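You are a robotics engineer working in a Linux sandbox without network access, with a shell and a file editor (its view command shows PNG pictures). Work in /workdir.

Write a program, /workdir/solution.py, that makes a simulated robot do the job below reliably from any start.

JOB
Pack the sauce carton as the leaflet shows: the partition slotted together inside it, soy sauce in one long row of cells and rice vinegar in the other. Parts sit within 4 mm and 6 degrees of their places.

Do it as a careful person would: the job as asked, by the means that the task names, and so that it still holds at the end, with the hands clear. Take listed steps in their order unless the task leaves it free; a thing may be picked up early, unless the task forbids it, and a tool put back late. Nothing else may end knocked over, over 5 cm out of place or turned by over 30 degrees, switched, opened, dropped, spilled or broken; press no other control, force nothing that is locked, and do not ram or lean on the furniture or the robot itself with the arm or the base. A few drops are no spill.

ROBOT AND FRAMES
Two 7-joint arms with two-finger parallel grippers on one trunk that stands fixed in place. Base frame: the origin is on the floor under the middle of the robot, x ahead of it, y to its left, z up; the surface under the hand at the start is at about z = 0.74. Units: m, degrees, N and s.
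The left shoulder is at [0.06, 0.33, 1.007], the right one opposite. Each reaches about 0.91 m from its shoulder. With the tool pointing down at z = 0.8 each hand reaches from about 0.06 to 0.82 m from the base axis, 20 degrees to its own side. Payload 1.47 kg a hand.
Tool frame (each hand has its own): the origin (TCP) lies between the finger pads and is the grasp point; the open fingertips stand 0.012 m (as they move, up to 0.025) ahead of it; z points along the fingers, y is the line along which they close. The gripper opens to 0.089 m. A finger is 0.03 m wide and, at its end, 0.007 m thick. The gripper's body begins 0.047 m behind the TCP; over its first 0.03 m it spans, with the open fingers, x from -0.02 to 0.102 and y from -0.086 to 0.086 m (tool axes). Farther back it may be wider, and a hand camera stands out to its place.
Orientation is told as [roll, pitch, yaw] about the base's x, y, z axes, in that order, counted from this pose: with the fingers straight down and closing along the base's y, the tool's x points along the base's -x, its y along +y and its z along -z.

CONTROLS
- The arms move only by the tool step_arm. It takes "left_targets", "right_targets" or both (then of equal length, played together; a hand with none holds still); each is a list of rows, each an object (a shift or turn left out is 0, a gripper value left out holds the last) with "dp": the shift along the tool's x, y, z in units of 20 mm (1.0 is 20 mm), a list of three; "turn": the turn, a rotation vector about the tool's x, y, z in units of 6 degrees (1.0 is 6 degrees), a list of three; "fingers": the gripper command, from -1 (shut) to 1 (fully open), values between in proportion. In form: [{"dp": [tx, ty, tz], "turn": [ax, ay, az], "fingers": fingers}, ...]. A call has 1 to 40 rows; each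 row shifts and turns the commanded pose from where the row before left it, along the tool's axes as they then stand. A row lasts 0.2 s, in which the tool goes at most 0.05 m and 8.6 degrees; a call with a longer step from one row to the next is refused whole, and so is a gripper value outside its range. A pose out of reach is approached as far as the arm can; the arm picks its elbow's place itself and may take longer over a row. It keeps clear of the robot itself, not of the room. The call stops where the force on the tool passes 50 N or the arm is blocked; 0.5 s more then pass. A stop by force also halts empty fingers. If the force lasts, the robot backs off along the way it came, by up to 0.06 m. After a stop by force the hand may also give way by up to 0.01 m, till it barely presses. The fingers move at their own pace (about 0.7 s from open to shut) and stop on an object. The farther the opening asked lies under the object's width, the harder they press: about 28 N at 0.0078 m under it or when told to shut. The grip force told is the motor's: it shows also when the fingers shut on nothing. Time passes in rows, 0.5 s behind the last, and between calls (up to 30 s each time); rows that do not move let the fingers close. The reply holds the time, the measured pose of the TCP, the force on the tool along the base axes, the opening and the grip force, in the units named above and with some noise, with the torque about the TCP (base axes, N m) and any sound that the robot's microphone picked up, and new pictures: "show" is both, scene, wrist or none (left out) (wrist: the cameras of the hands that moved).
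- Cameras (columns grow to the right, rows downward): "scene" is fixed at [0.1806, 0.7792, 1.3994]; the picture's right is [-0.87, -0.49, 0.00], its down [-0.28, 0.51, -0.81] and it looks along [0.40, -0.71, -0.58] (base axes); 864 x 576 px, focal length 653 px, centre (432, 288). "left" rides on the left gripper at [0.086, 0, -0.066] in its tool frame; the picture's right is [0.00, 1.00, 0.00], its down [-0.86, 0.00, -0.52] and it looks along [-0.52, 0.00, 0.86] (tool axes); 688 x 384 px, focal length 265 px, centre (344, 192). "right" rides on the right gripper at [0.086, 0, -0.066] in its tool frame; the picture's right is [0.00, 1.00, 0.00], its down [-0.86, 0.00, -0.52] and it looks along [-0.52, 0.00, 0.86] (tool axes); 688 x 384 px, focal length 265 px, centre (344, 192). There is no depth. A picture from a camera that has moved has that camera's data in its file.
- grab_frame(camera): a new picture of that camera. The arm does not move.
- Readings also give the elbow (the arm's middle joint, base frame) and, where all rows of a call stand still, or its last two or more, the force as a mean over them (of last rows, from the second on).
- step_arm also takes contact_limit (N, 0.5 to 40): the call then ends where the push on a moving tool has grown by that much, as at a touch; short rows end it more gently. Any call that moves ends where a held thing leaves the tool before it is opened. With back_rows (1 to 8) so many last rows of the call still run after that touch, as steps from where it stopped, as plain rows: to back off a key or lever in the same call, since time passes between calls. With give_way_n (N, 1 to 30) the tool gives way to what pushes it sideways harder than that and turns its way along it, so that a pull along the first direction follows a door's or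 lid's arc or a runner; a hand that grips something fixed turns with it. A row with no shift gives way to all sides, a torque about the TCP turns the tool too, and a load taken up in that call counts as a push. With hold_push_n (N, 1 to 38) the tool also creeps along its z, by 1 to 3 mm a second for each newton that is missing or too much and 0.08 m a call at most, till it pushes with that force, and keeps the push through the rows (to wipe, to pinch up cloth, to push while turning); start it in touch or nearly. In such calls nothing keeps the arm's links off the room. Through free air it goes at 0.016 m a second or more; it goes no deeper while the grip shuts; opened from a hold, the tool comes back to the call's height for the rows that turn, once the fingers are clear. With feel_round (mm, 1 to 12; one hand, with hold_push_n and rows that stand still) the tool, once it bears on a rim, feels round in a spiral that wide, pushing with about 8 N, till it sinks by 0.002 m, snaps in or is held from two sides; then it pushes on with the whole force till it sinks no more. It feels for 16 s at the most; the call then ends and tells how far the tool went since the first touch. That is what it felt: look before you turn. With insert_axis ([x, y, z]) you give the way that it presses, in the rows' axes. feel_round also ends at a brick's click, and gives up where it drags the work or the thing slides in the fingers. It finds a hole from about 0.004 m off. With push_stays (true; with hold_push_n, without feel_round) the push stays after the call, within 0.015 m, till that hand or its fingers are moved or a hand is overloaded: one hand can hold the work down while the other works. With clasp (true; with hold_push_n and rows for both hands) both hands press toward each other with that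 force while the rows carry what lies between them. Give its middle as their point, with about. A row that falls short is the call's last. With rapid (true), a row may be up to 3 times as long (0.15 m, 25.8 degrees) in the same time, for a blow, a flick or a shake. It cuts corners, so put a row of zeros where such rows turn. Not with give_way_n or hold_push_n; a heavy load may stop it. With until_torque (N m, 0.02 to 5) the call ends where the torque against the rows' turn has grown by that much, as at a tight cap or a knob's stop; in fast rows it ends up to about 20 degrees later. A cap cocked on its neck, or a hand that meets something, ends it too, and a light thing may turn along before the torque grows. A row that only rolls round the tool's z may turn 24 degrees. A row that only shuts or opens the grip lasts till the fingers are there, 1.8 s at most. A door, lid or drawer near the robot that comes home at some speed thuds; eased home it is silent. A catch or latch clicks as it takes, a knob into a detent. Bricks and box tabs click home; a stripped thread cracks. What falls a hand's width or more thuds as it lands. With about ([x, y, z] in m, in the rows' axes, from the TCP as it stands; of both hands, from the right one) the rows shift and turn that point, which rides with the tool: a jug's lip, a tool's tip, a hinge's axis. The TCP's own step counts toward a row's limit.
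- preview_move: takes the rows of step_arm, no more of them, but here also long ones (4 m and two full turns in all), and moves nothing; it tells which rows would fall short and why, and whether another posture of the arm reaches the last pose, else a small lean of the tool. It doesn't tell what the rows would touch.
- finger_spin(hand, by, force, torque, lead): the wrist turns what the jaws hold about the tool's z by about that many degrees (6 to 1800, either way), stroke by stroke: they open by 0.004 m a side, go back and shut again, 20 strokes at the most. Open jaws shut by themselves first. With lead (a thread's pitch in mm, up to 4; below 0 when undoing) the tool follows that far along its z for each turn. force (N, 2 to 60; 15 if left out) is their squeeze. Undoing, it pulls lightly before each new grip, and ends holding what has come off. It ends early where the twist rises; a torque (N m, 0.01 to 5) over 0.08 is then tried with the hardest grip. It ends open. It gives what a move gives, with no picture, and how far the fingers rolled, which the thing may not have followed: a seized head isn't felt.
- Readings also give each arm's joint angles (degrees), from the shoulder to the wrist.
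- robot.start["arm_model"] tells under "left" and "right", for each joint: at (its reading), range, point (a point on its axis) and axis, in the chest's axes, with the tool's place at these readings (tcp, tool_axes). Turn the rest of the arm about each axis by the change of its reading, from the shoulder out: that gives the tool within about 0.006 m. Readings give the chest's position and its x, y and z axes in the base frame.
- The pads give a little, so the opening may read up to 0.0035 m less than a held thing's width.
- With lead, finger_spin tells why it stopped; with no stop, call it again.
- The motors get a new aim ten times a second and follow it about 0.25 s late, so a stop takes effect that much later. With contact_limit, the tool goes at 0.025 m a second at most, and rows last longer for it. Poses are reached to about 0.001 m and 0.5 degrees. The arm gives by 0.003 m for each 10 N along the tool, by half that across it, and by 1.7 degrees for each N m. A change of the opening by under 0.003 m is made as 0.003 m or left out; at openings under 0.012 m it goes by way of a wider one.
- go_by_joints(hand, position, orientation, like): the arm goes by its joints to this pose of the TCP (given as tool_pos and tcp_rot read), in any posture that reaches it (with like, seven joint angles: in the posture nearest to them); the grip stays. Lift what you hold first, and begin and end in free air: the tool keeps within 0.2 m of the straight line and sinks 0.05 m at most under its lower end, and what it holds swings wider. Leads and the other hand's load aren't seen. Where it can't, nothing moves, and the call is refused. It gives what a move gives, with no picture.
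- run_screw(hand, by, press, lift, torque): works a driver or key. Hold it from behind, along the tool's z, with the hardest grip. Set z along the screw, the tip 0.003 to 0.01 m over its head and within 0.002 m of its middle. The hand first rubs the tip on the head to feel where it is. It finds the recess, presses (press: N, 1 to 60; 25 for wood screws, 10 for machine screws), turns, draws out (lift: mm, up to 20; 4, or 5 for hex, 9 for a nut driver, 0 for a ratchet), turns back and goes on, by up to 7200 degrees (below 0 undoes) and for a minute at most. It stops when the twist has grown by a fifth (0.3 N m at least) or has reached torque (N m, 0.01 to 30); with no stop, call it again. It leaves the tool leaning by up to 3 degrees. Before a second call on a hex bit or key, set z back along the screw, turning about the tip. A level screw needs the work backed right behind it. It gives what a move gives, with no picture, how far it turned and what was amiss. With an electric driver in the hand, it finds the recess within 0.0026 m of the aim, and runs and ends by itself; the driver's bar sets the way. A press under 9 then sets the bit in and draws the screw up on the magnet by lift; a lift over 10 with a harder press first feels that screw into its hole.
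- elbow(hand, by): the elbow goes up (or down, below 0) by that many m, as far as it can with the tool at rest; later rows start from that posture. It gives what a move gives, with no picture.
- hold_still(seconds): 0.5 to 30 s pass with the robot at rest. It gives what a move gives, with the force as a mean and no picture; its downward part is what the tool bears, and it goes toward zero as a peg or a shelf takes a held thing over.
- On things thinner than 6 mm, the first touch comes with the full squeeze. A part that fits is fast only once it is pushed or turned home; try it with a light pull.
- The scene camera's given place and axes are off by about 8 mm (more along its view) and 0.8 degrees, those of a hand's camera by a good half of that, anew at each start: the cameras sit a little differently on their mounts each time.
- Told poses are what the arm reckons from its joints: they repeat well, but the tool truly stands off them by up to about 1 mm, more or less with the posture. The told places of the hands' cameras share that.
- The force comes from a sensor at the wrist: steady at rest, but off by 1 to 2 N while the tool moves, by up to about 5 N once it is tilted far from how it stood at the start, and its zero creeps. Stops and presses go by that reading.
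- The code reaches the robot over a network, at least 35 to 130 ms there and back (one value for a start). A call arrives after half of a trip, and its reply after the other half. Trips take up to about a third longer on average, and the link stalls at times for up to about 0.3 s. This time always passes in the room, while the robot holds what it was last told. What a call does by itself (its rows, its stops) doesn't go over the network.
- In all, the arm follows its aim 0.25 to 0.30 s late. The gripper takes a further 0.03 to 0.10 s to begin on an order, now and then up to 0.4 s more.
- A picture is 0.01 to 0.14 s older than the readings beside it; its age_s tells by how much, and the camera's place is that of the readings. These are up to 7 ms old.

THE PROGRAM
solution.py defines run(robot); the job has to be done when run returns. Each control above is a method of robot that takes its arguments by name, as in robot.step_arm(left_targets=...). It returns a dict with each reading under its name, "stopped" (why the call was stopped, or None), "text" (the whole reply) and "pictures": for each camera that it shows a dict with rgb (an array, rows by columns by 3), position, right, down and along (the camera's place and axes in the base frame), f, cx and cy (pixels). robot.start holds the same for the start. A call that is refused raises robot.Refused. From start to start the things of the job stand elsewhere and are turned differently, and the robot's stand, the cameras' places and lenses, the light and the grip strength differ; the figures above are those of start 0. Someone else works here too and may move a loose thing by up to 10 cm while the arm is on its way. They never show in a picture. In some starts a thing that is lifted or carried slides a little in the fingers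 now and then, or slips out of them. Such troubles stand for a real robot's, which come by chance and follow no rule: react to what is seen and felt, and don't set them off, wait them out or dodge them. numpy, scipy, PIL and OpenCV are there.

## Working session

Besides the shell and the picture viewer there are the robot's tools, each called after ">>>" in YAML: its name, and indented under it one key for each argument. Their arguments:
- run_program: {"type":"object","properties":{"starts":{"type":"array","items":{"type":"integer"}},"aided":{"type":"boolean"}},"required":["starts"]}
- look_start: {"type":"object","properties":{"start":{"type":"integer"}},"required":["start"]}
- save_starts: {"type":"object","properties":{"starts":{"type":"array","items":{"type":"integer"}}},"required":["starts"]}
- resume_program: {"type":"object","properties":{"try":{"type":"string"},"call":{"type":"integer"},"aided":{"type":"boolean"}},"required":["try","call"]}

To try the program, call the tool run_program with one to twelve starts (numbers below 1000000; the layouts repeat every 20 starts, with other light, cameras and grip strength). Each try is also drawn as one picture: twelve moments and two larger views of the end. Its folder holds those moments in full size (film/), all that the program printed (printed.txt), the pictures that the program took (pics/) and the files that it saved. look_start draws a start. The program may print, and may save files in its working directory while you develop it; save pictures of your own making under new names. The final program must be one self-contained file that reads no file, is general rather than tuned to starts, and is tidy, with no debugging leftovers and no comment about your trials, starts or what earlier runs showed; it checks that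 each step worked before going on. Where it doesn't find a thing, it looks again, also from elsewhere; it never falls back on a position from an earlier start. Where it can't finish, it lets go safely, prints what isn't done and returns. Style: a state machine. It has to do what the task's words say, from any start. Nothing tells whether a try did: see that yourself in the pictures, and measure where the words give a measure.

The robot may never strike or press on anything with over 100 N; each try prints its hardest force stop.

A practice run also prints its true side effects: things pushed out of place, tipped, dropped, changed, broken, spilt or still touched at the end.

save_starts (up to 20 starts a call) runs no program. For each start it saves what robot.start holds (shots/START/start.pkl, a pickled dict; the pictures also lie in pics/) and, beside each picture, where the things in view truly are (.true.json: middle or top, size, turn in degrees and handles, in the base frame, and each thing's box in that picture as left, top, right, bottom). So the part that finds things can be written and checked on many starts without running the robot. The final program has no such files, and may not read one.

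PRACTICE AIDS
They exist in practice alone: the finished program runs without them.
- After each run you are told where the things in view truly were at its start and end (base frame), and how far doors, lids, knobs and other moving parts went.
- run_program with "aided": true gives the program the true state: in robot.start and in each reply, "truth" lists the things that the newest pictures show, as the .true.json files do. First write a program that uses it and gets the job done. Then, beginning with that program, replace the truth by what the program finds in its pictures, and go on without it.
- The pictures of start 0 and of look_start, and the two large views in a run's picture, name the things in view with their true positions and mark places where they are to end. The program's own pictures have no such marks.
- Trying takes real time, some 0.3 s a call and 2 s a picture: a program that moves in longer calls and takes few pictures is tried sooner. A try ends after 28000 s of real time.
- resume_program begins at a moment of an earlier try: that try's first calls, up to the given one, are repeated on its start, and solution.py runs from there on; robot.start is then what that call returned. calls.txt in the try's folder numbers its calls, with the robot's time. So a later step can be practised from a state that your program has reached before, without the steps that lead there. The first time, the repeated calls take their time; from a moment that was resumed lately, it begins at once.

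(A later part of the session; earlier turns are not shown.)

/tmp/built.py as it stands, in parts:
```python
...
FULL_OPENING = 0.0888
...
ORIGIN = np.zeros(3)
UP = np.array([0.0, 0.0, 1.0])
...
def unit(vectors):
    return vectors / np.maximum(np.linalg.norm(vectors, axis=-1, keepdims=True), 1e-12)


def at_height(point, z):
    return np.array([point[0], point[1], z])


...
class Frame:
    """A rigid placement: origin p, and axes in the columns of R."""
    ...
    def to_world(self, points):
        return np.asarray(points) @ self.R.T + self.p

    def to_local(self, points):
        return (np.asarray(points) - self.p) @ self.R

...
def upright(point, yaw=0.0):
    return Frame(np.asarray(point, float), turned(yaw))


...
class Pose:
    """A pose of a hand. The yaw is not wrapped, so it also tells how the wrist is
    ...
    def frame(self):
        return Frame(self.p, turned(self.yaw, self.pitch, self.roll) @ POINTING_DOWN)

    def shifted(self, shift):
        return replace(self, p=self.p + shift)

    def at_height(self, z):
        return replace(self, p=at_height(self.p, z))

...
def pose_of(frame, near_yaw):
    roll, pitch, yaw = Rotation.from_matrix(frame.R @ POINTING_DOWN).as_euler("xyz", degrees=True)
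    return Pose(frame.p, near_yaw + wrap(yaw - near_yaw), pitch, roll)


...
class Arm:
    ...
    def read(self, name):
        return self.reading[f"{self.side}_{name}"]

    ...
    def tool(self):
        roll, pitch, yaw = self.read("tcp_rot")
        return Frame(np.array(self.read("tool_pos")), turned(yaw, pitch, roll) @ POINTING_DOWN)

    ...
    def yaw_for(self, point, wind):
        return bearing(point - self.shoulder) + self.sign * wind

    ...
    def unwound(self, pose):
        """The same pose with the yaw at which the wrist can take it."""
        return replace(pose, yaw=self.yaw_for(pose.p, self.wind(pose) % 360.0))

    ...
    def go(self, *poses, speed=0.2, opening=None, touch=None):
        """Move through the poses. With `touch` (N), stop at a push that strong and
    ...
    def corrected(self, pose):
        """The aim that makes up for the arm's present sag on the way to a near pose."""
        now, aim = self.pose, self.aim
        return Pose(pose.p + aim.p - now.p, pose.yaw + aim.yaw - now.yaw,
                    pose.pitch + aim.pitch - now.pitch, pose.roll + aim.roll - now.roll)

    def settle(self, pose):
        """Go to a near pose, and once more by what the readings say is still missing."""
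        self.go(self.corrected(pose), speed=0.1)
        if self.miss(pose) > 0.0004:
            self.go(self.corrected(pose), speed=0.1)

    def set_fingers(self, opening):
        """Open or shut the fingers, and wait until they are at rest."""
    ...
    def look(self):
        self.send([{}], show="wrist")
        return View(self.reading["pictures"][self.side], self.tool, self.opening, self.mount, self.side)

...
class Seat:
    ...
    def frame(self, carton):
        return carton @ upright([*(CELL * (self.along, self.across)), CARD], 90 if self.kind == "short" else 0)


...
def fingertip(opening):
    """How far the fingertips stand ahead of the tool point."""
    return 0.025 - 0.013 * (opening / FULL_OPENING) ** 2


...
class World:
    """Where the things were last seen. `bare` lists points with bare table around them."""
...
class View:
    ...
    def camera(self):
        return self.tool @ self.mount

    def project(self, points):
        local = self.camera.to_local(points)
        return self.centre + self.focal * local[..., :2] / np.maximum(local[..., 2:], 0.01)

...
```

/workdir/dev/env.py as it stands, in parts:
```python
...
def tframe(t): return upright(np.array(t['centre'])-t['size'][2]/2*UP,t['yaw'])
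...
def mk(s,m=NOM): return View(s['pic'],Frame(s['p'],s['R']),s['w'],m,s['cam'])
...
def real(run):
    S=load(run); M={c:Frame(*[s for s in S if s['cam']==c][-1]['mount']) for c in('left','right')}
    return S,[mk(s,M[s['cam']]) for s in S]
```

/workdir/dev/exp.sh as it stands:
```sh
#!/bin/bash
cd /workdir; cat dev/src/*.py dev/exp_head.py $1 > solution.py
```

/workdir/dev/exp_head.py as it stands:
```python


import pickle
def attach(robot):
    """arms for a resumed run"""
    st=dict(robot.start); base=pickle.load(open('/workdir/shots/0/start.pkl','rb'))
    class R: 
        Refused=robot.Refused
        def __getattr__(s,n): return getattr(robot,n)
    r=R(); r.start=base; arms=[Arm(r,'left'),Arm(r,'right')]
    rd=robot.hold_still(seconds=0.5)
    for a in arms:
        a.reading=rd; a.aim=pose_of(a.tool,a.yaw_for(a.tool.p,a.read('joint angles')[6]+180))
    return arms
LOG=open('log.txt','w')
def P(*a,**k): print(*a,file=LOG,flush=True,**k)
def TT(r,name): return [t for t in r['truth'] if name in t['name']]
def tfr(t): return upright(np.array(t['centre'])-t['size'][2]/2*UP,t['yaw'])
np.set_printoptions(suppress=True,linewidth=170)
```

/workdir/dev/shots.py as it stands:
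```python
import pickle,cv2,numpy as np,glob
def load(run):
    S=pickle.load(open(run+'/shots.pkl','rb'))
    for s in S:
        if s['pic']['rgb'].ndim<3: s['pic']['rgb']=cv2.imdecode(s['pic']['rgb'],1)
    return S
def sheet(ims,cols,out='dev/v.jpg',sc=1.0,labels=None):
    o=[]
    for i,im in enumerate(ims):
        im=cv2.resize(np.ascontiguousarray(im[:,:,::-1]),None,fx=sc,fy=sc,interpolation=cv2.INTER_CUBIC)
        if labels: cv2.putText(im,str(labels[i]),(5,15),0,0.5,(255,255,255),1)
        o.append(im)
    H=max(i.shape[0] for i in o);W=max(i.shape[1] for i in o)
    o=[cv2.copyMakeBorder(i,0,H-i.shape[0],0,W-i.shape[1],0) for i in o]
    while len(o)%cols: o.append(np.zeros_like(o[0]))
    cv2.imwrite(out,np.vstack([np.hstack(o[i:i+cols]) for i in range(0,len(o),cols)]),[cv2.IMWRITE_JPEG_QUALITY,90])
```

View /workdir/dev/v.jpg

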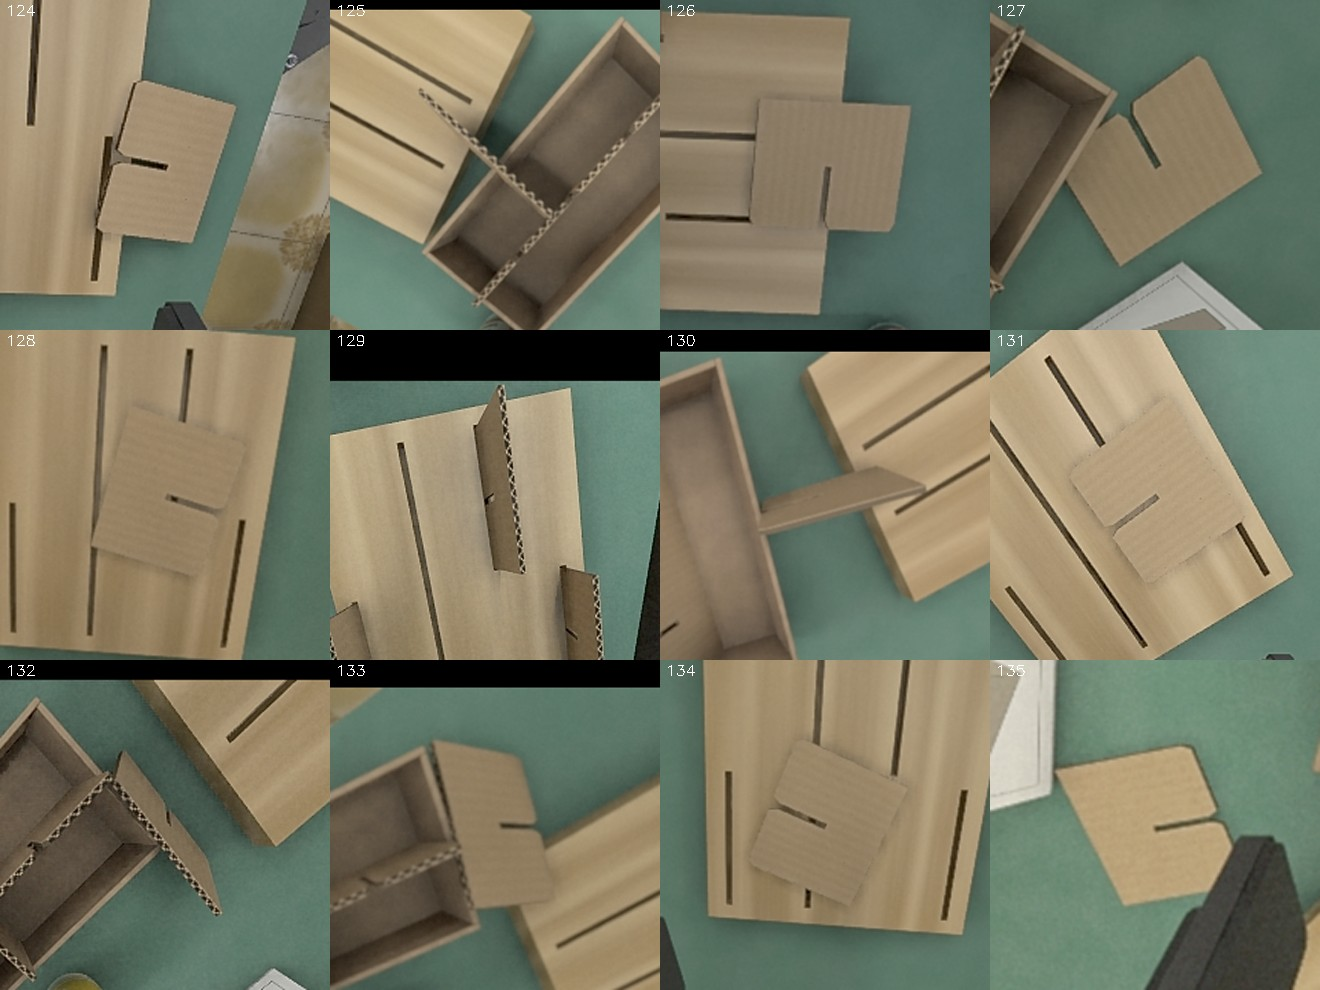

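```bash
cd /workdir && cat > /tmp/t6.py <<'EOF'
exec(open('dev/env.py').read())
def rect(v,F,w,h,sc=5):
    xs=np.arange(-w,w,1/sc)/1e3; zs=np.arange(h[1],h[0],-1/sc)/1e3
    P=np.stack([*np.meshgrid(xs,zs)],-1); P=np.stack([P[...,0],0*P[...,0],P[...,1]],-1)
    return cv2.remap(v.rgb,v.project(F.to_world(P)).astype(np.float32),None,cv2.INTER_CUBIC)
ims=[]
for run,k in (('runs/024_start127','long'),('runs/024_start135','long'),('runs/024_start127','short')):
    S,V=real(run); best=None
    for s,v in list(zip(S,V))[:30]:
        for t in s['truth']:
            if k in t['name'] and t['tilt']<1 and t['centre'][2]>0.79:
                F=tframe(t); c=F.to_local(v.camera.p)-[0,0,.045]; q=abs(c[1])/np.linalg.norm(c)**2; u=v.project(np.array(t['centre']))
                if 100<u[0]<590 and 60<u[1]<300 and(best is None or q>best[0]): best=(q,v,F@upright([0,0.002*np.sign(c[1]),0]))
    ims.append(rect(best[1],best[2],120,(-5,100)))
ims=[(np.clip((i/255.)**0.6,0,1)*255).astype(np.uint8) for i in ims]
sheet(ims,1,sc=0.9)
EOF
python3 /tmp/t6.py
```

```text
(no output)
```

View /workdir/dev/v.jpg

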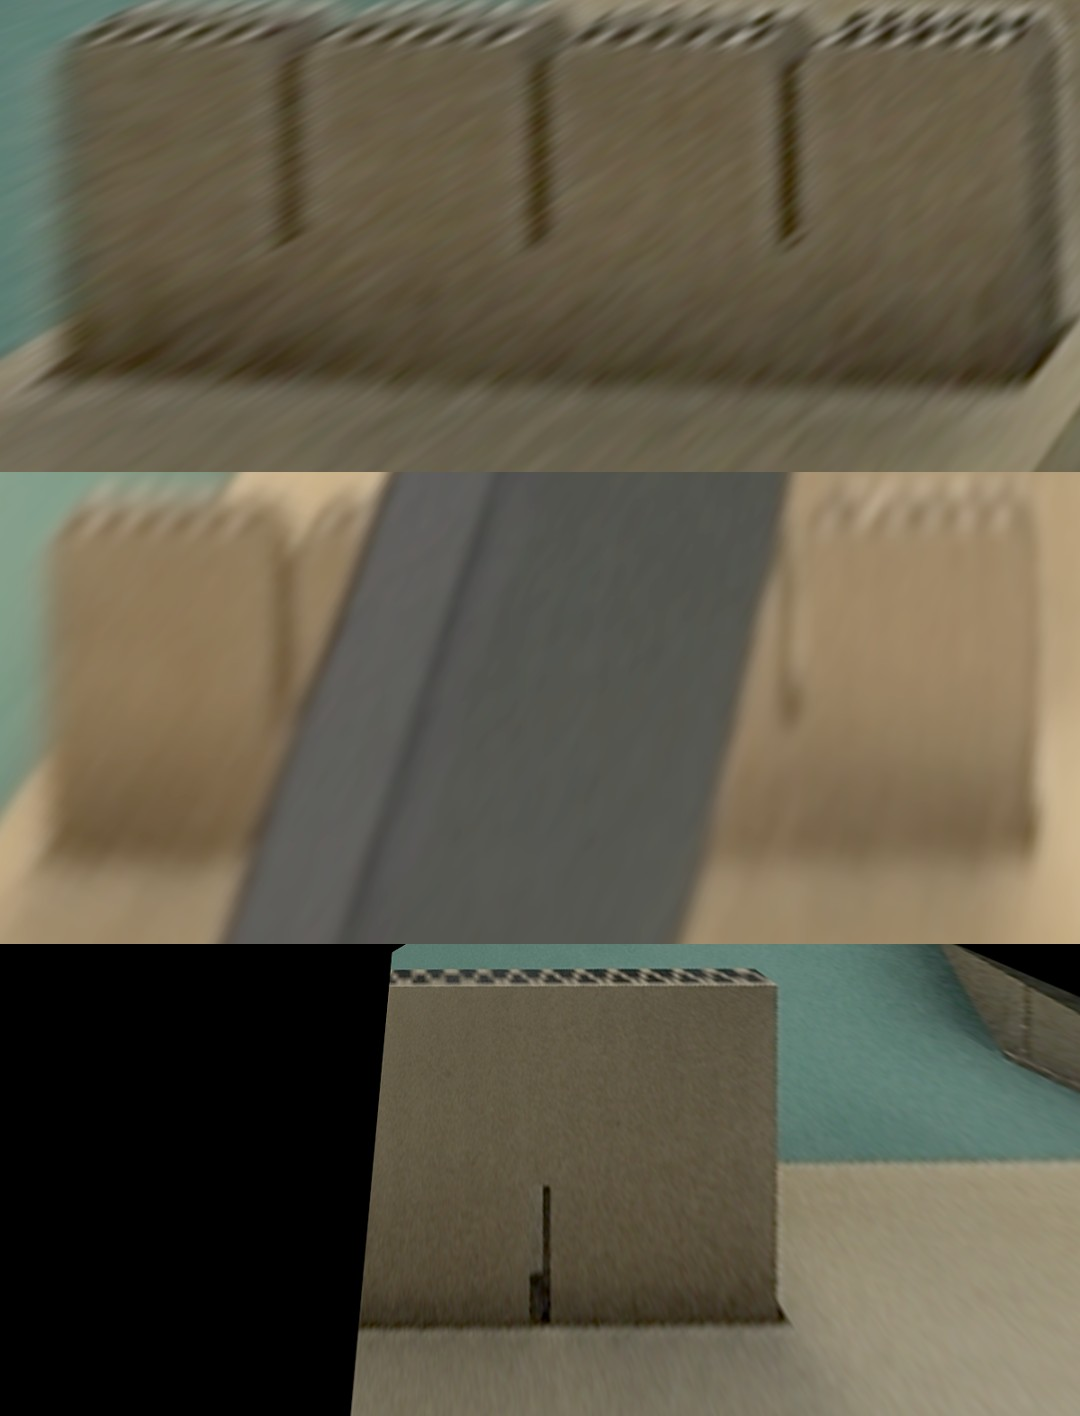

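```bash
cd /workdir && cat > /tmp/e1.py <<'EOF'
def run(robot):
    L,R=attach(robot)
    shots=[]
    c=np.array([0.607,0.185,0.744])
    W=World()
    L.go(L.aim.at_height(1.05))
    for wind,pitch,d in ((180,31,0.16),(120,31,0.16),(240,31,0.17),(180,15,0.17)):
        hand=Pose(ORIGIN,L.yaw_for(c,wind),pitch); cam=hand.frame@L.mount
        pose=hand.shifted(c-cam.to_world(d*unit(np.array([0,-0.25,1]))))
        pose=pose.at_height(max(pose.p[2],0.87))
        L.go(pose.at_height(0.98),pose,opening=FULL_OPENING)
        v=L.look(); pic=dict(L.reading['pictures']['left'])
        shots.append(dict(cam='left',tag='x',pic=pic,truth=L.reading['truth'],p=L.tool.p,R=L.tool.R,w=L.opening))
        L.go(pose.at_height(0.98))
    pickle.dump(shots,open('shots.pkl','wb'))
EOF
dev/exp.sh /tmp/e1.py
```

```text
(no output)
```

>>> resume_program:
  try: "024_start127"
  call: 140
  aided: true

```text
start 127: the program ran to its end; ended at 288 s after 14 calls; force stops 0; side effects: none; picture: runs/025_start127/film.png
truly, at the start (base frame, m): open sauce carton middle [0.536, 0.033, 0.773], turned -65.0 degrees; long partition strip middle [0.445, 0.366, 0.795], turned -98.0 degrees; short partition strip middle [0.378, 0.317, 0.795], turned -98.0 degrees; short partition strip middle [0.517, 0.415, 0.795], turned -98.0 degrees; short partition strip middle [0.339, 0.439, 0.795], turned -98.0 degrees; soy sauce bottle middle [0.625, -0.192, 0.815], turned 80.0 degrees; soy sauce bottle middle [0.324, -0.255, 0.815], turned -1.0 degrees; soy sauce bottle middle [0.356, -0.402, 0.815], turned -53.0 degrees; soy sauce bottle middle [0.387, 0.085, 0.815], turned 161.0 degrees; rice vinegar bottle middle [0.532, -0.205, 0.815], turned -24.0 degrees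; rice vinegar bottle middle [0.36, 0.003, 0.815], turned 139.0 degrees; rice vinegar bottle middle [0.597, -0.295, 0.815], turned -36.0 degrees; rice vinegar bottle middle [0.386, -0.137, 0.815], turned -35.0 degrees; strip holder middle [0.42, 0.369, 0.753], turned -98.0 degrees; leaflet middle [0.772, -0.042, 0.873], turned -90.0 degrees
truly, at the end (base frame, m): open sauce carton middle [0.535, 0.035, 0.773], turned -66.0 degrees; long partition strip middle [0.533, 0.035, 0.789], turned 115.0 degrees; short partition strip middle [0.534, 0.036, 0.789], turned -156.0 degrees; short partition strip middle [0.607, 0.185, 0.742], turned 90.0 degrees; short partition strip middle [0.339, 0.439, 0.795], turned -98.0 degrees; soy sauce bottle middle [0.625, -0.192, 0.815], turned 80.0 degrees; soy sauce bottle middle [0.324, -0.255, 0.815], turned -1.0 degrees; soy sauce bottle middle [0.356, -0.402, 0.815], turned -53.0 degrees; soy sauce bottle middle [0.387, 0.085, 0.815], turned 161.0 degrees; rice vinegar bottle middle [0.532, -0.205, 0.815], turned -24.0 degrees; rice vinegar bottle middle [0.36, 0.003, 0.815], turned 139.0 degrees; rice vinegar bottle middle [0.597, -0.295, 0.815], turned -36.0 degrees; rice vinegar bottle middle [0.386, -0.137, 0.815], turned -35.0 degrees; strip holder middle [0.42, 0.369, 0.753], turned -98.0 degrees; leaflet middle [0.772, -0.042, 0.873], turned -90.0 degrees
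```

```bash
cd /workdir && cat > /tmp/t7.py <<'EOF'
exec(open('dev/env.py').read())
S0,V0=real('runs/024_start127'); m=[v for v in V0 if v.side=='left'][-1].mount
S=load('runs/025_start127'); V=[mk(s,m) for s in S]
ims=[]
for v in V[:4]:
    sc=5; xs=np.arange(-60,60,1/sc)/1e3; ys=np.arange(-55,55,1/sc)/1e3
    P=np.stack([*np.meshgrid(xs,ys)],-1); P=np.stack([P[...,1]+0.607,P[...,0]+0.185,0*P[...,0]+0.744],-1)
    im=cv2.remap(v.rgb,v.project(P).astype(np.float32),None,cv2.INTER_CUBIC); im=(np.clip((im/255.)**0.7,0,1)*255).astype(np.uint8)
    for k in range(0,600,25): im[::6,k]=(0,0,255)
    for k in range(0,550,25): im[k,::6]=(0,0,255)
    ims.append(im)
sheet(ims,2)
EOF
python3 /tmp/t7.py
```

```text
(no output)
```

View /workdir/dev/v.jpg

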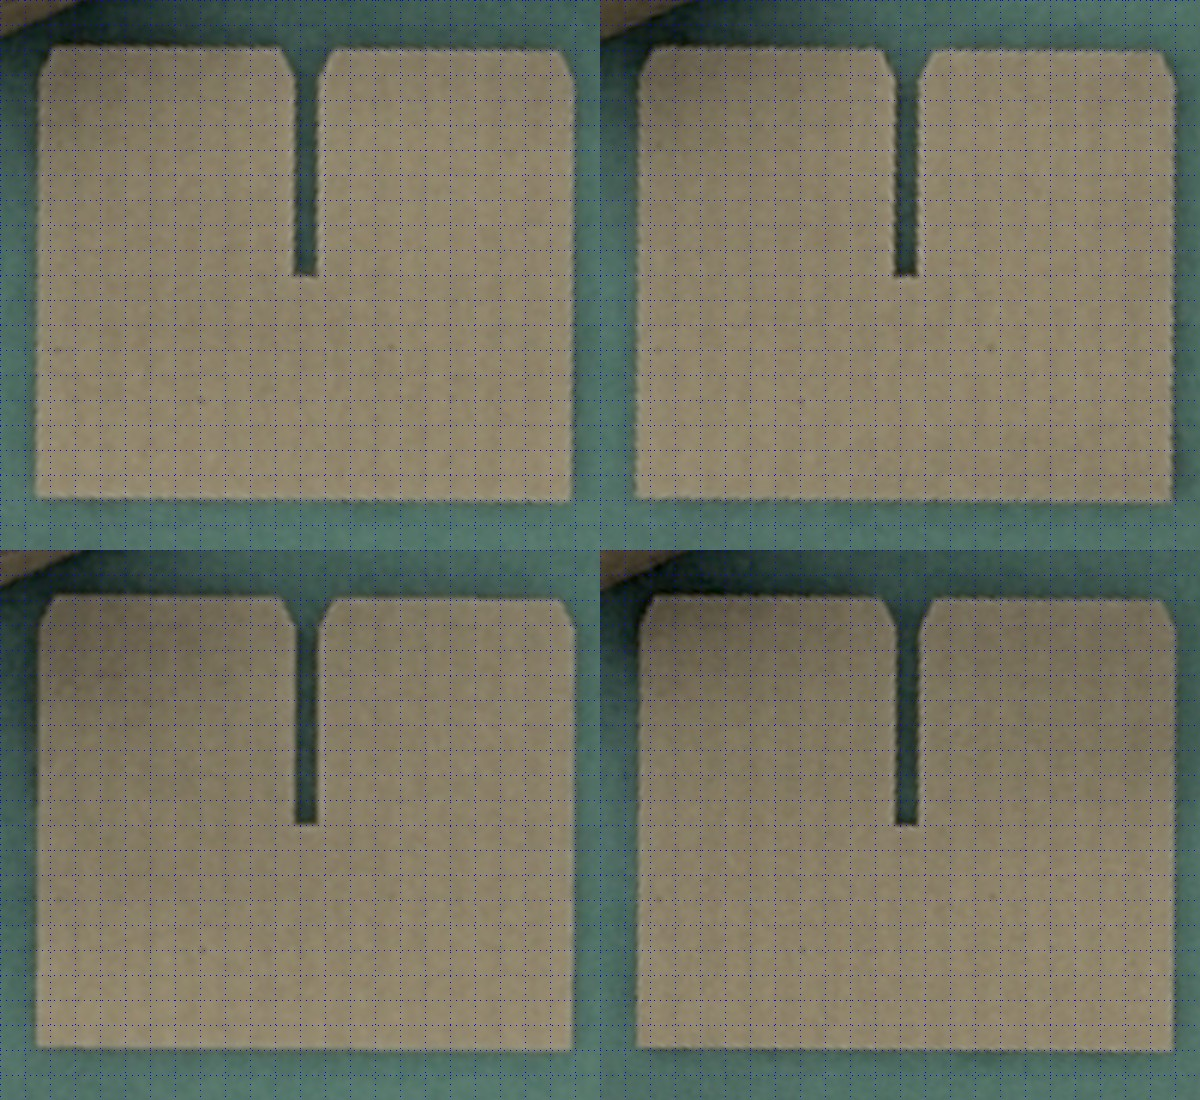

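```bash
cd /workdir && cat > /tmp/e1.py <<'EOF'
def run(robot):
    L,R=attach(robot)
    shots=[]
    def snap(a,tag):
        v=a.look(); pic=dict(a.reading['pictures'][a.side])
        shots.append(dict(cam=a.side,tag=tag,pic=pic,truth=a.reading['truth'],p=a.tool.p,R=a.tool.R,w=a.opening)); pickle.dump(shots,open('shots.pkl','wb'))
        P(tag,np.round(a.tool.p,4),'w',a.opening,'F',a.read('ft_force'),a.read('grasp_force'),a.read('joint angles'),[(t['centre'],t['yaw'],t['tilt']) for t in TT(a.reading,'short') if t['tilt']>3 or t['centre'][2]>0.85])
    S=Frame(np.array([0.5617,0.1862,0.742]),np.array([[0,1,0],[0,0,1],[1,0,0.]]).T)
    th=np.radians(13); u=np.array([np.cos(th),0,np.sin(th)]); w=np.array([-np.sin(th),0,np.cos(th)]); z=np.array([0,-1.,0])
    op=0.056
    c1=np.array([0.0035,0,0.004]); p=c1+op/2*u-0.015*w+np.array([0,fingertip(op)-0.002,0])
    H=S@Frame(p,np.column_stack([w,np.cross(z,w),z]))
    pose=L.unwound(pose_of(H,0)); P(pose,L.wind(pose))
    out=pose.shifted(-0.008*S.R[:,2])
    L.go(L.aim.at_height(1.05)); L.go(out.at_height(1.0),out.shifted(0.07*UP),opening=op); snap(L,'look')
    L.settle(out.shifted(0.02*UP))
    P(L.go(L.corrected(out.shifted(-0.003*UP)),touch=3)); snap(L,'touch')
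    zt=L.tool.p[2]+0.001
    L.settle(out.at_height(zt)); snap(L,'out')
    L.go(L.corrected(pose.at_height(zt).shifted(0.0015*S.R[:,2])),speed=0.02); snap(L,'in')
    L.set_fingers(0.0); snap(L,'shut')
    L.go(L.aim.shifted(0.05*UP),speed=0.05); snap(L,'lift')
    L.go(L.aim.shifted(0.15*UP),speed=0.15); snap(L,'high')
EOF
dev/exp.sh /tmp/e1.py
```

```text
(no output)
```

>>> resume_program:
  try: "024_start127"
  call: 140
  aided: true

```text
start 127: the program ran to its end; ended at 287 s after 19 calls; force stops 0; side effects: none; picture: runs/026_start127/film.png
truly, at the start (base frame, m): open sauce carton middle [0.536, 0.033, 0.773], turned -65.0 degrees; long partition strip middle [0.445, 0.366, 0.795], turned -98.0 degrees; short partition strip middle [0.378, 0.317, 0.795], turned -98.0 degrees; short partition strip middle [0.517, 0.415, 0.795], turned -98.0 degrees; short partition strip middle [0.339, 0.439, 0.795], turned -98.0 degrees; soy sauce bottle middle [0.625, -0.192, 0.815], turned 80.0 degrees; soy sauce bottle middle [0.324, -0.255, 0.815], turned -1.0 degrees; soy sauce bottle middle [0.356, -0.402, 0.815], turned -53.0 degrees; soy sauce bottle middle [0.387, 0.085, 0.815], turned 161.0 degrees; rice vinegar bottle middle [0.532, -0.205, 0.815], turned -24.0 degrees; rice vinegar bottle middle [0.36, 0.003, 0.815], turned 139.0 degrees; rice vinegar bottle middle [0.597, -0.295, 0.815], turned -36.0 degrees; rice vinegar bottle middle [0.386, -0.137, 0.815], turned -35.0 degrees; strip holder middle [0.42, 0.369, 0.753], turned -98.0 degrees; leaflet middle [0.772, -0.042, 0.873], turned -90.0 degrees
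truly, at the end (base frame, m): open sauce carton middle [0.535, 0.035, 0.773], turned -65.0 degrees; long partition strip middle [0.534, 0.036, 0.789], turned 115.0 degrees; short partition strip middle [0.534, 0.036, 0.789], turned -156.0 degrees; short partition strip middle [0.607, 0.185, 0.742], turned 90.0 degrees; short partition strip middle [0.339, 0.439, 0.795], turned -98.0 degrees; soy sauce bottle middle [0.625, -0.192, 0.815], turned 80.0 degrees; soy sauce bottle middle [0.324, -0.255, 0.815], turned -1.0 degrees; soy sauce bottle middle [0.356, -0.402, 0.815], turned -53.0 degrees; soy sauce bottle middle [0.387, 0.085, 0.815], turned 161.0 degrees; rice vinegar bottle middle [0.532, -0.205, 0.815], turned -24.0 degrees; rice vinegar bottle middle [0.36, 0.003, 0.815], turned 139.0 degrees; rice vinegar bottle middle [0.597, -0.295, 0.815], turned -36.0 degrees; rice vinegar bottle middle [0.386, -0.137, 0.815], turned -35.0 degrees; strip holder middle [0.42, 0.369, 0.753], turned -98.0 degrees; leaflet middle [0.772, -0.042, 0.873], turned -90.0 degrees
```

```bash
cd /workdir && d=$(ls -d runs/* | tail -1); cat $d/log.txt | cut -c1-220; python3 -c "
exec(open('dev/env.py').read())
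S=load('$d'); sheet([(np.clip((s['pic']['rgb']/255.)**0.7,0,1)*255).astype(np.uint8) for s in S[1:7]],2,labels=[s['tag'] for s in S[1:7]])"
```

```text
Pose(p=array([0.55738308, 0.22035663, 0.75982997]), yaw=np.float64(167.0), pitch=np.float64(0.0), roll=np.float64(0.0)) 179.44489898104138
look [0.5498 0.2201 0.8299] w 0.0556 F [0.5, 0.1, 0.1] 0.0 [-2.2, 17.4, 15.4, 119.7, -6.4, 43.8, 4.0] [([0.607, 0.185, 0.742], 90.0, 90)]
True
touch [0.549  0.2209 0.7718] w 0.0556 F [0.5, 0.2, 0.1] 0.0 [-0.7, 24.2, 13.4, 121.4, -9.6, 35.3, 6.5] [([0.607, 0.185, 0.742], 90.0, 90)]
out [0.5485 0.2202 0.7729] w 0.0556 F [0.4, 0.3, -0.2] 0.1 [-0.7, 23.9, 13.5, 121.5, -9.6, 35.4, 6.6] [([0.607, 0.185, 0.742], 90.0, 90)]
in [0.5589 0.2206 0.7729] w 0.0556 F [0.2, 0.1, -0.2] 0.1 [-1.0, 25.6, 13.6, 118.8, -9.3, 36.7, 5.3] [([0.607, 0.185, 0.742], 90.0, 90)]
shut [0.5589 0.2206 0.7729] w 0.0 F [0.2, 0.0, -0.3] 22.1 [-1.0, 25.6, 13.6, 118.8, -9.3, 36.7, 5.3] [([0.607, 0.185, 0.742], 90.0, 90)]
lift [0.5595 0.2207 0.8224] w 0.0 F [0.3, -0.1, -0.1] 22.6 [-2.0, 19.7, 14.9, 117.8, -6.8, 43.5, 3.6] [([0.607, 0.185, 0.742], 90.0, 90)]
high [0.56   0.2208 0.9728] w 0.0 F [0.2, -0.1, -0.2] 22.9 [-2.8, 8.2, 15.9, 106.4, -2.1, 65.9, 0.4] [([0.607, 0.185, 0.742], 90.0, 90)]
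```

View /workdir/dev/v.jpg

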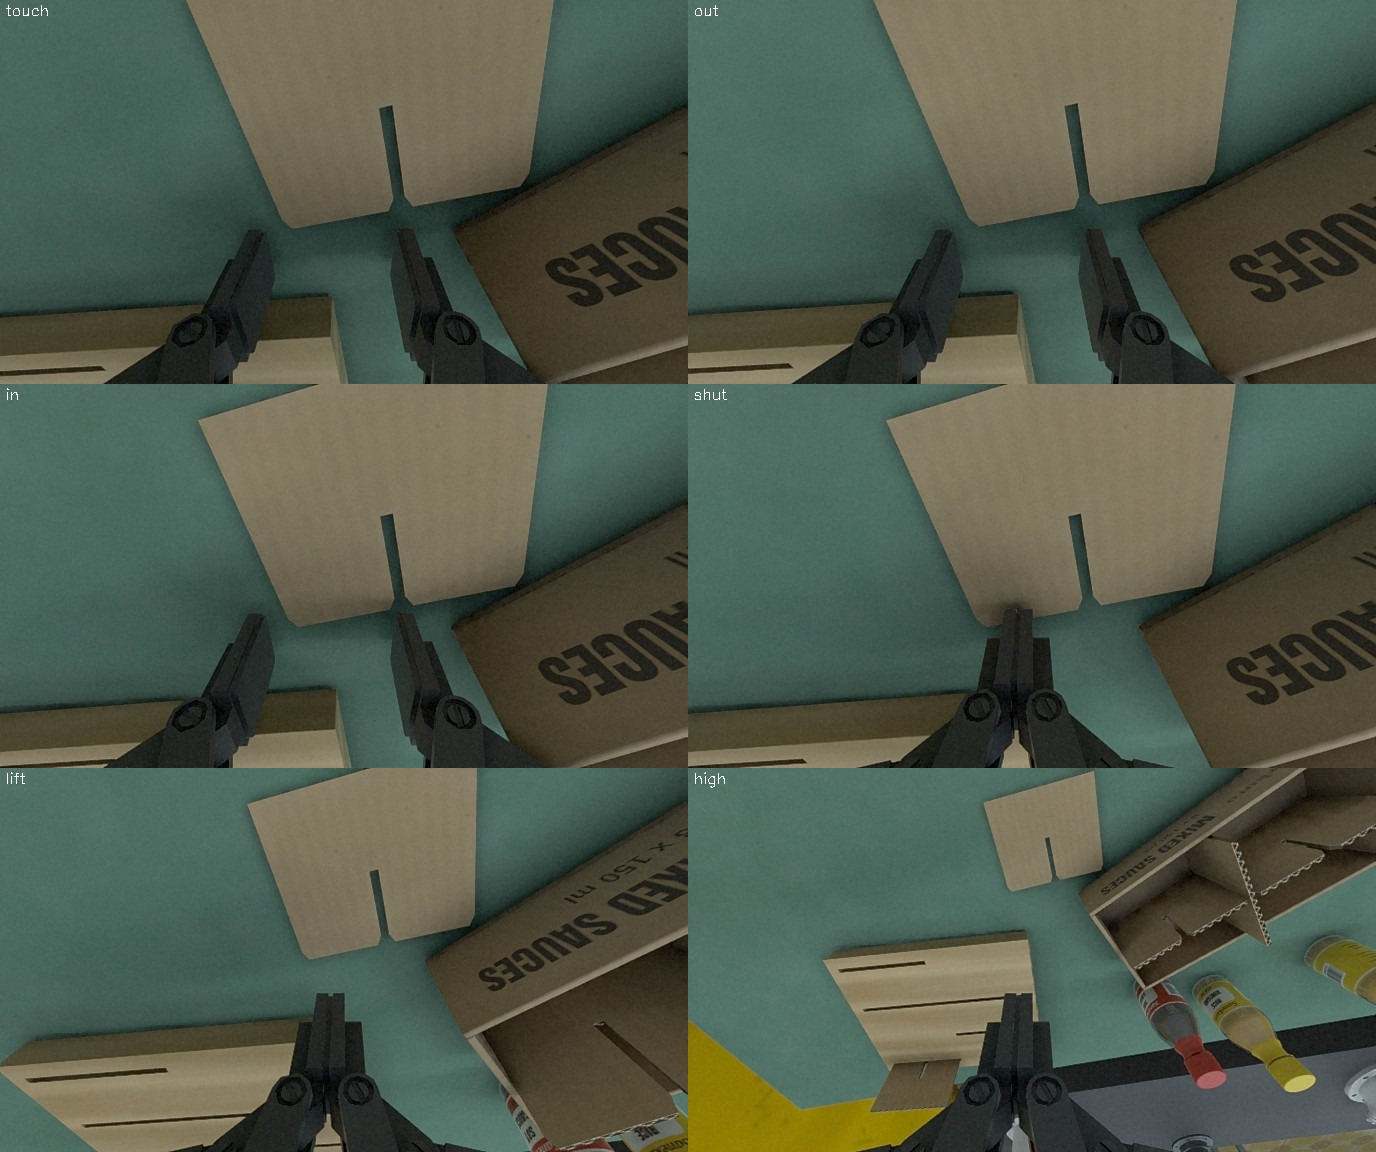

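```bash
cd /workdir && ls dev dev/src && wc -l dev/src/* && cat dev/src/a_head.py dev/src/b_arm.py
```

```text
dev:
aided1.py
aided2.py
brief.sh
build.sh
cond.py
env.py
exp.sh
exp_head.py
exp_posture.py
exp_release.py
layouts.py
lib0.py
lib1.py
m0.jpg
m12.jpg
m16.jpg
m4.jpg
m8.jpg
mont.py
shots.py
src
src_old
sub.py
v.jpg
view.py
wrap.py

dev/src:
a_head.py
b_arm.py
c_world.py
d_view.py
d_vsearch.py
e_grip.py
e_plan.py
f_packer.py
  156 dev/src/a_head.py
  159 dev/src/b_arm.py
  169 dev/src/c_world.py
  270 dev/src/d_view.py
  153 dev/src/d_vsearch.py
   72 dev/src/e_grip.py
  202 dev/src/e_plan.py
  532 dev/src/f_packer.py
 1713 total
"""Pack the sauce carton: slot the partition together inside it, then fill one long
row of cells with soy sauce and the other with rice vinegar.

Lengths are in metres and angles in degrees, in the robot's base frame unless a name
says otherwise.
"""
import itertools
from dataclasses import dataclass, field, replace
from enum import Enum, auto
from functools import cached_property

import cv2
import numpy as np
from scipy import ndimage
from scipy.optimize import least_squares
from scipy.spatial.transform import Rotation

# ----------------------------------------------------------------------------------
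# The things and the gripper
# ----------------------------------------------------------------------------------
TABLE = 0.74                       # height of the table top
CARD = 0.004                       # thickness of the carton's and the strips' card
CARTON = np.array([0.229, 0.117, 0.066])
STRIP_LENGTH = {"long": 0.219, "short": 0.107}
STRIP_HEIGHT = 0.090
CELL = np.array([0.05625, 0.0565])  # distance between cells, along and across the carton
HOLDER = np.array([0.250, 0.215, 0.026])
HOLDER_SLOTS = [("long", [0.0, 0.025, 0.010]), ("short", [0.058, -0.035, 0.010]),
                ("short", [-0.058, -0.090, 0.010]), ("short", [-0.058, 0.090, 0.010])]
BOTTLE_HEIGHT = 0.150
BOTTLE_RADIUS = 0.024
CAP_RADIUS = 0.0133
BOTTLE_PROFILE = np.array([[0.000, BOTTLE_RADIUS], [0.072, BOTTLE_RADIUS], [0.090, 0.0210], [0.108, 0.0150],
                           [0.120, 0.0115], [0.128, CAP_RADIUS], [BOTTLE_HEIGHT, CAP_RADIUS]])
LEAFLET = np.array([0.420, 0.152, 0.265])   # width, and the depth and height of its slope
LEAFLET_BASE = np.array([0.420, 0.193, 0.004])
FULL_OPENING = 0.0888

SAUCES = ("soy", "vinegar")
NAMES = {"long": "long strip", "short": "short strip", "soy": "soy sauce bottle", "vinegar": "rice vinegar bottle"}

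ORIGIN = np.zeros(3)
UP = np.array([0.0, 0.0, 1.0])
POINTING_DOWN = np.diag([-1.0, 1.0, -1.0])


class Setback(Exception):
    """A step did not work; the state machine looks again and retries."""


# ----------------------------------------------------------------------------------
# Geometry
# ----------------------------------------------------------------------------------
def heading(angle):
    """The level unit vector at this angle from the x axis."""
    return np.array([np.cos(np.radians(angle)), np.sin(np.radians(angle)), 0.0])


def bearing(vector):
    return float(np.degrees(np.arctan2(vector[1], vector[0])))


def wrap(angle, period=360.0):
    return (angle + period / 2) % period - period / 2


def unit(vectors):
    return vectors / np.maximum(np.linalg.norm(vectors, axis=-1, keepdims=True), 1e-12)


def at_height(point, z):
    return np.array([point[0], point[1], z])


def gap(a, b):
    """The level distance between two points."""
    return float(np.hypot(a[0] - b[0], a[1] - b[1]))


def turned(yaw=0.0, pitch=0.0, roll=0.0):
    cy, cp, cr = np.cos(np.radians([yaw, pitch, roll]))
    sy, sp, sr = np.sin(np.radians([yaw, pitch, roll]))
    return np.array([[cy * cp, cy * sp * sr - sy * cr, cy * sp * cr + sy * sr],
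                     [sy * cp, sy * sp * sr + cy * cr, sy * sp * cr - cy * sr],
                     [-sp, cp * sr, cp * cr]])


@dataclass(frozen=True, eq=False)
class Frame:
    """A rigid placement: origin p, and axes in the columns of R."""
    p: np.ndarray
    R: np.ndarray

    def __matmul__(self, other):
        return Frame(self.p + self.R @ other.p, self.R @ other.R)

    def inverse(self):
        return Frame(-self.R.T @ self.p, self.R.T)

    def to_world(self, points):
        return np.asarray(points) @ self.R.T + self.p

    def to_local(self, points):
        return (np.asarray(points) - self.p) @ self.R

    @property
    def yaw(self):
        return bearing(self.R[:, 0])

    @property
    def lean(self):
        return float(np.degrees(np.arccos(np.clip(self.R[2, 2], -1, 1))))


def upright(point, yaw=0.0):
    return Frame(np.asarray(point, float), turned(yaw))


@dataclass(frozen=True, eq=False)
class Pose:
    """A pose of a hand. The yaw is not wrapped, so it also tells how the wrist is
    wound; the pitch tips the fingers toward the side that the camera is on."""
    p: np.ndarray
    yaw: float
    pitch: float = 0.0
    roll: float = 0.0

    @property
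    def frame(self):
        return Frame(self.p, turned(self.yaw, self.pitch, self.roll) @ POINTING_DOWN)

    def shifted(self, shift):
        return replace(self, p=self.p + shift)

    def at_height(self, z):
        return replace(self, p=at_height(self.p, z))

    def toward(self, other, share):
        return Pose(*(a + share * (b - a) for a, b in zip(vars(self).values(), vars(other).values())))


def pose_of(frame, near_yaw):
    roll, pitch, yaw = Rotation.from_matrix(frame.R @ POINTING_DOWN).as_euler("xyz", degrees=True)
    return Pose(frame.p, near_yaw + wrap(yaw - near_yaw), pitch, roll)


def waypoints(poses, step, turn):
    """The poses along a path, at most `step` and `turn` apart, without the first."""
    out = []
    for a, b in zip(poses, poses[1:]):
        angle = np.linalg.norm([b.yaw - a.yaw, b.pitch - a.pitch, b.roll - a.roll])
        count = max(1, int(np.ceil(max(np.linalg.norm(b.p - a.p) / step, angle / turn))))
        out += [a.toward(b, (k + 1) / count) for k in range(count)]
    return out


# ----------------------------------------------------------------------------------
# Arms
# ----------------------------------------------------------------------------------
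class Arm:
    """One arm: what it can reach, and moves that check where they ended."""

    MAX_ROWS = 40
    WIND_MARGIN = 20.0

    def __init__(self, robot, side):
        self.robot, self.side = robot, side
        self.sign = 1.0 if side == "left" else -1.0
        model = robot.start["arm_model"][side]
        joints = np.array(model["point"])
        axis = np.array(model["axis"][6])
        lever = np.array(model["tcp"]) - joints[5]
        self.shoulder = joints[0] + robot.start["chest position"]
        self.span = np.linalg.norm(joints[3] - joints[1]) + np.linalg.norm(joints[4] - joints[3])
        self.tool_length = abs(lever @ axis)
        self.wrist_offset = np.linalg.norm(np.cross(lever, axis))
        self.reading = robot.start
        start = self.tool
        self.aim = pose_of(start, self.yaw_for(start.p, self.read("joint angles")[6] + 180.0))
        self.mount = start.inverse() @ told_camera(robot.start["pictures"][side])
        self.calibrated = False

    def read(self, name):
        return self.reading[f"{self.side}_{name}"]

    @property
    def tool(self):
        roll, pitch, yaw = self.read("tcp_rot")
        return Frame(np.array(self.read("tool_pos")), turned(yaw, pitch, roll) @ POINTING_DOWN)

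    @property
    def pose(self):
        return pose_of(self.tool, self.aim.yaw)

    @property
    def opening(self):
        return self.read("width")

    # The wind is the hand's yaw counted from the wrist's end stop, where the camera
    # faces the shoulder; at 180 the camera is on the far side.
    def yaw_for(self, point, wind):
        return bearing(point - self.shoulder) + self.sign * wind

    def wind(self, pose):
        return self.sign * (pose.yaw - bearing(pose.p - self.shoulder))

    def unwound(self, pose):
        """The same pose with the yaw at which the wrist can take it."""
        return replace(pose, yaw=self.yaw_for(pose.p, self.wind(pose) % 360.0))

    def slack(self, pose):
        """How much farther the arm could stretch in this pose; below 0 it can't take it."""
        if not self.WIND_MARGIN <= self.wind(pose) <= 360.0 - self.WIND_MARGIN:
            return -1.0
        axis = pose.frame.R[:, 2]
        root = pose.p - self.tool_length * axis - self.shoulder
        along = root @ axis
        wrist = np.hypot(along, np.linalg.norm(root - along * axis) - self.wrist_offset)
        if wrist < 0.17 or gap(root, (0, 0)) < 0.16:
            return -1.0
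        return self.span - 0.008 - wrist

    def rows(self, poses, step, turn):
        rows, last = [], self.aim.frame
        for pose in waypoints([self.aim, *poses], step, turn):
            change = last.inverse() @ pose.frame
            spin = Rotation.from_matrix(change.R).as_rotvec(degrees=True)
            rows.append(({"dp": list(change.p / 0.02), "turn": list(spin / 6.0)}, pose))
            last = pose.frame
        return rows

    def send(self, rows, **options):
        self.reading = self.robot.step_arm(**{f"{self.side}_targets": rows}, **options)
        return self.reading["stopped"]

    def go(self, *poses, speed=0.2, opening=None, touch=None):
        """Move through the poses. With `touch` (N), stop at a push that strong and
        return True. Any other stop, or a miss of the last pose, is a setback."""
        rows = self.rows(poses, speed * 0.2, 8.0)
        if opening is not None:
            rows[0][0]["fingers"] = 2 * opening / FULL_OPENING - 1
        options = {"contact_limit": touch} if touch else {}
        for first in range(0, len(rows), self.MAX_ROWS):
            batch = rows[first:first + self.MAX_ROWS]
            stopped = self.send([row for row, _ in batch], **options)
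            path = [self.aim] + [pose for _, pose in batch]
            nearest = min(path, key=self.miss)
            if touch and stopped and "as much as was asked" in stopped:
                self.aim = replace(nearest, p=self.tool.p)
                return True
            if not stopped and self.miss(path[-1]) > 0.004:
                stopped = self.send([{}, {}])
            if stopped or self.miss(path[-1]) > 0.006:
                self.aim = pose_of(self.tool, nearest.yaw)
                raise Setback(f"the {self.side} arm did not get to its pose: {stopped or 'out of reach'}")
            if "approached as far" in self.reading["text"]:
                path[-1] = pose_of(self.tool, path[-1].yaw)
            self.aim = path[-1]
        return False

    def miss(self, pose):
        """How far the hand is from a pose, with a turn counted at 0.1 m from the tool."""
        tool, wanted = self.tool, pose.frame
        return np.linalg.norm(tool.p - wanted.p) + 0.07 * np.linalg.norm(tool.R - wanted.R)

    def corrected(self, pose):
        """The aim that makes up for the arm's present sag on the way to a near pose."""
        now, aim = self.pose, self.aim
        return Pose(pose.p + aim.p - now.p, pose.yaw + aim.yaw - now.yaw,
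                    pose.pitch + aim.pitch - now.pitch, pose.roll + aim.roll - now.roll)

    def settle(self, pose):
        """Go to a near pose, and once more by what the readings say is still missing."""
        self.go(self.corrected(pose), speed=0.1)
        if self.miss(pose) > 0.0004:
            self.go(self.corrected(pose), speed=0.1)

    def set_fingers(self, opening):
        """Open or shut the fingers, and wait until they are at rest."""
        self.send([{"fingers": 2 * opening / FULL_OPENING - 1}])
        for _ in range(3):
            before = self.opening
            if abs(before - opening) < 0.002 or self.read("grasp_force") > 10:
                break
            self.send([{}])
        if self.reading["stopped"]:
            self.aim = self.pose

    def wait(self, seconds):
        self.reading = self.robot.hold_still(seconds=seconds)

    def look(self):
        self.send([{}], show="wrist")
        return View(self.reading["pictures"][self.side], self.tool, self.opening, self.mount, self.side)

    def rest_pose(self, pitch=0.0):
        """Out of the other arm's way and high over everything."""
        point = np.array([0.30, 0.50 * self.sign, 1.10])
        return Pose(point, self.yaw_for(point, 180), pitch)

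    def straighten(self):
        """Go to the rest pose by the joints, into the posture with the elbow on top."""
        pose, joints = self.rest_pose(), self.read("joint angles")
        like = [-self.sign * bearing(pose.p - self.shoulder), joints[1], 0, joints[3], 0, joints[5], 0]
        self.reading = self.robot.go_by_joints(hand=self.side, position=list(pose.p),
                                               orientation=[0, 0, wrap(pose.yaw)], like=like)
        self.aim = pose if self.miss(pose) < 0.005 else pose_of(self.tool, pose.yaw)

    def raise_elbow(self):
        """Keep the elbow on top: when it swings out, the shoulder joint runs to its stop."""
        wrist = self.tool.to_world(-self.tool_length * UP) - self.shoulder
        if abs((self.read("elbow") - self.shoulder) @ np.cross(UP, unit(at_height(wrist, 0)))) > 0.05:
            self.reading = self.robot.elbow(hand=self.side, by=0.2)
```

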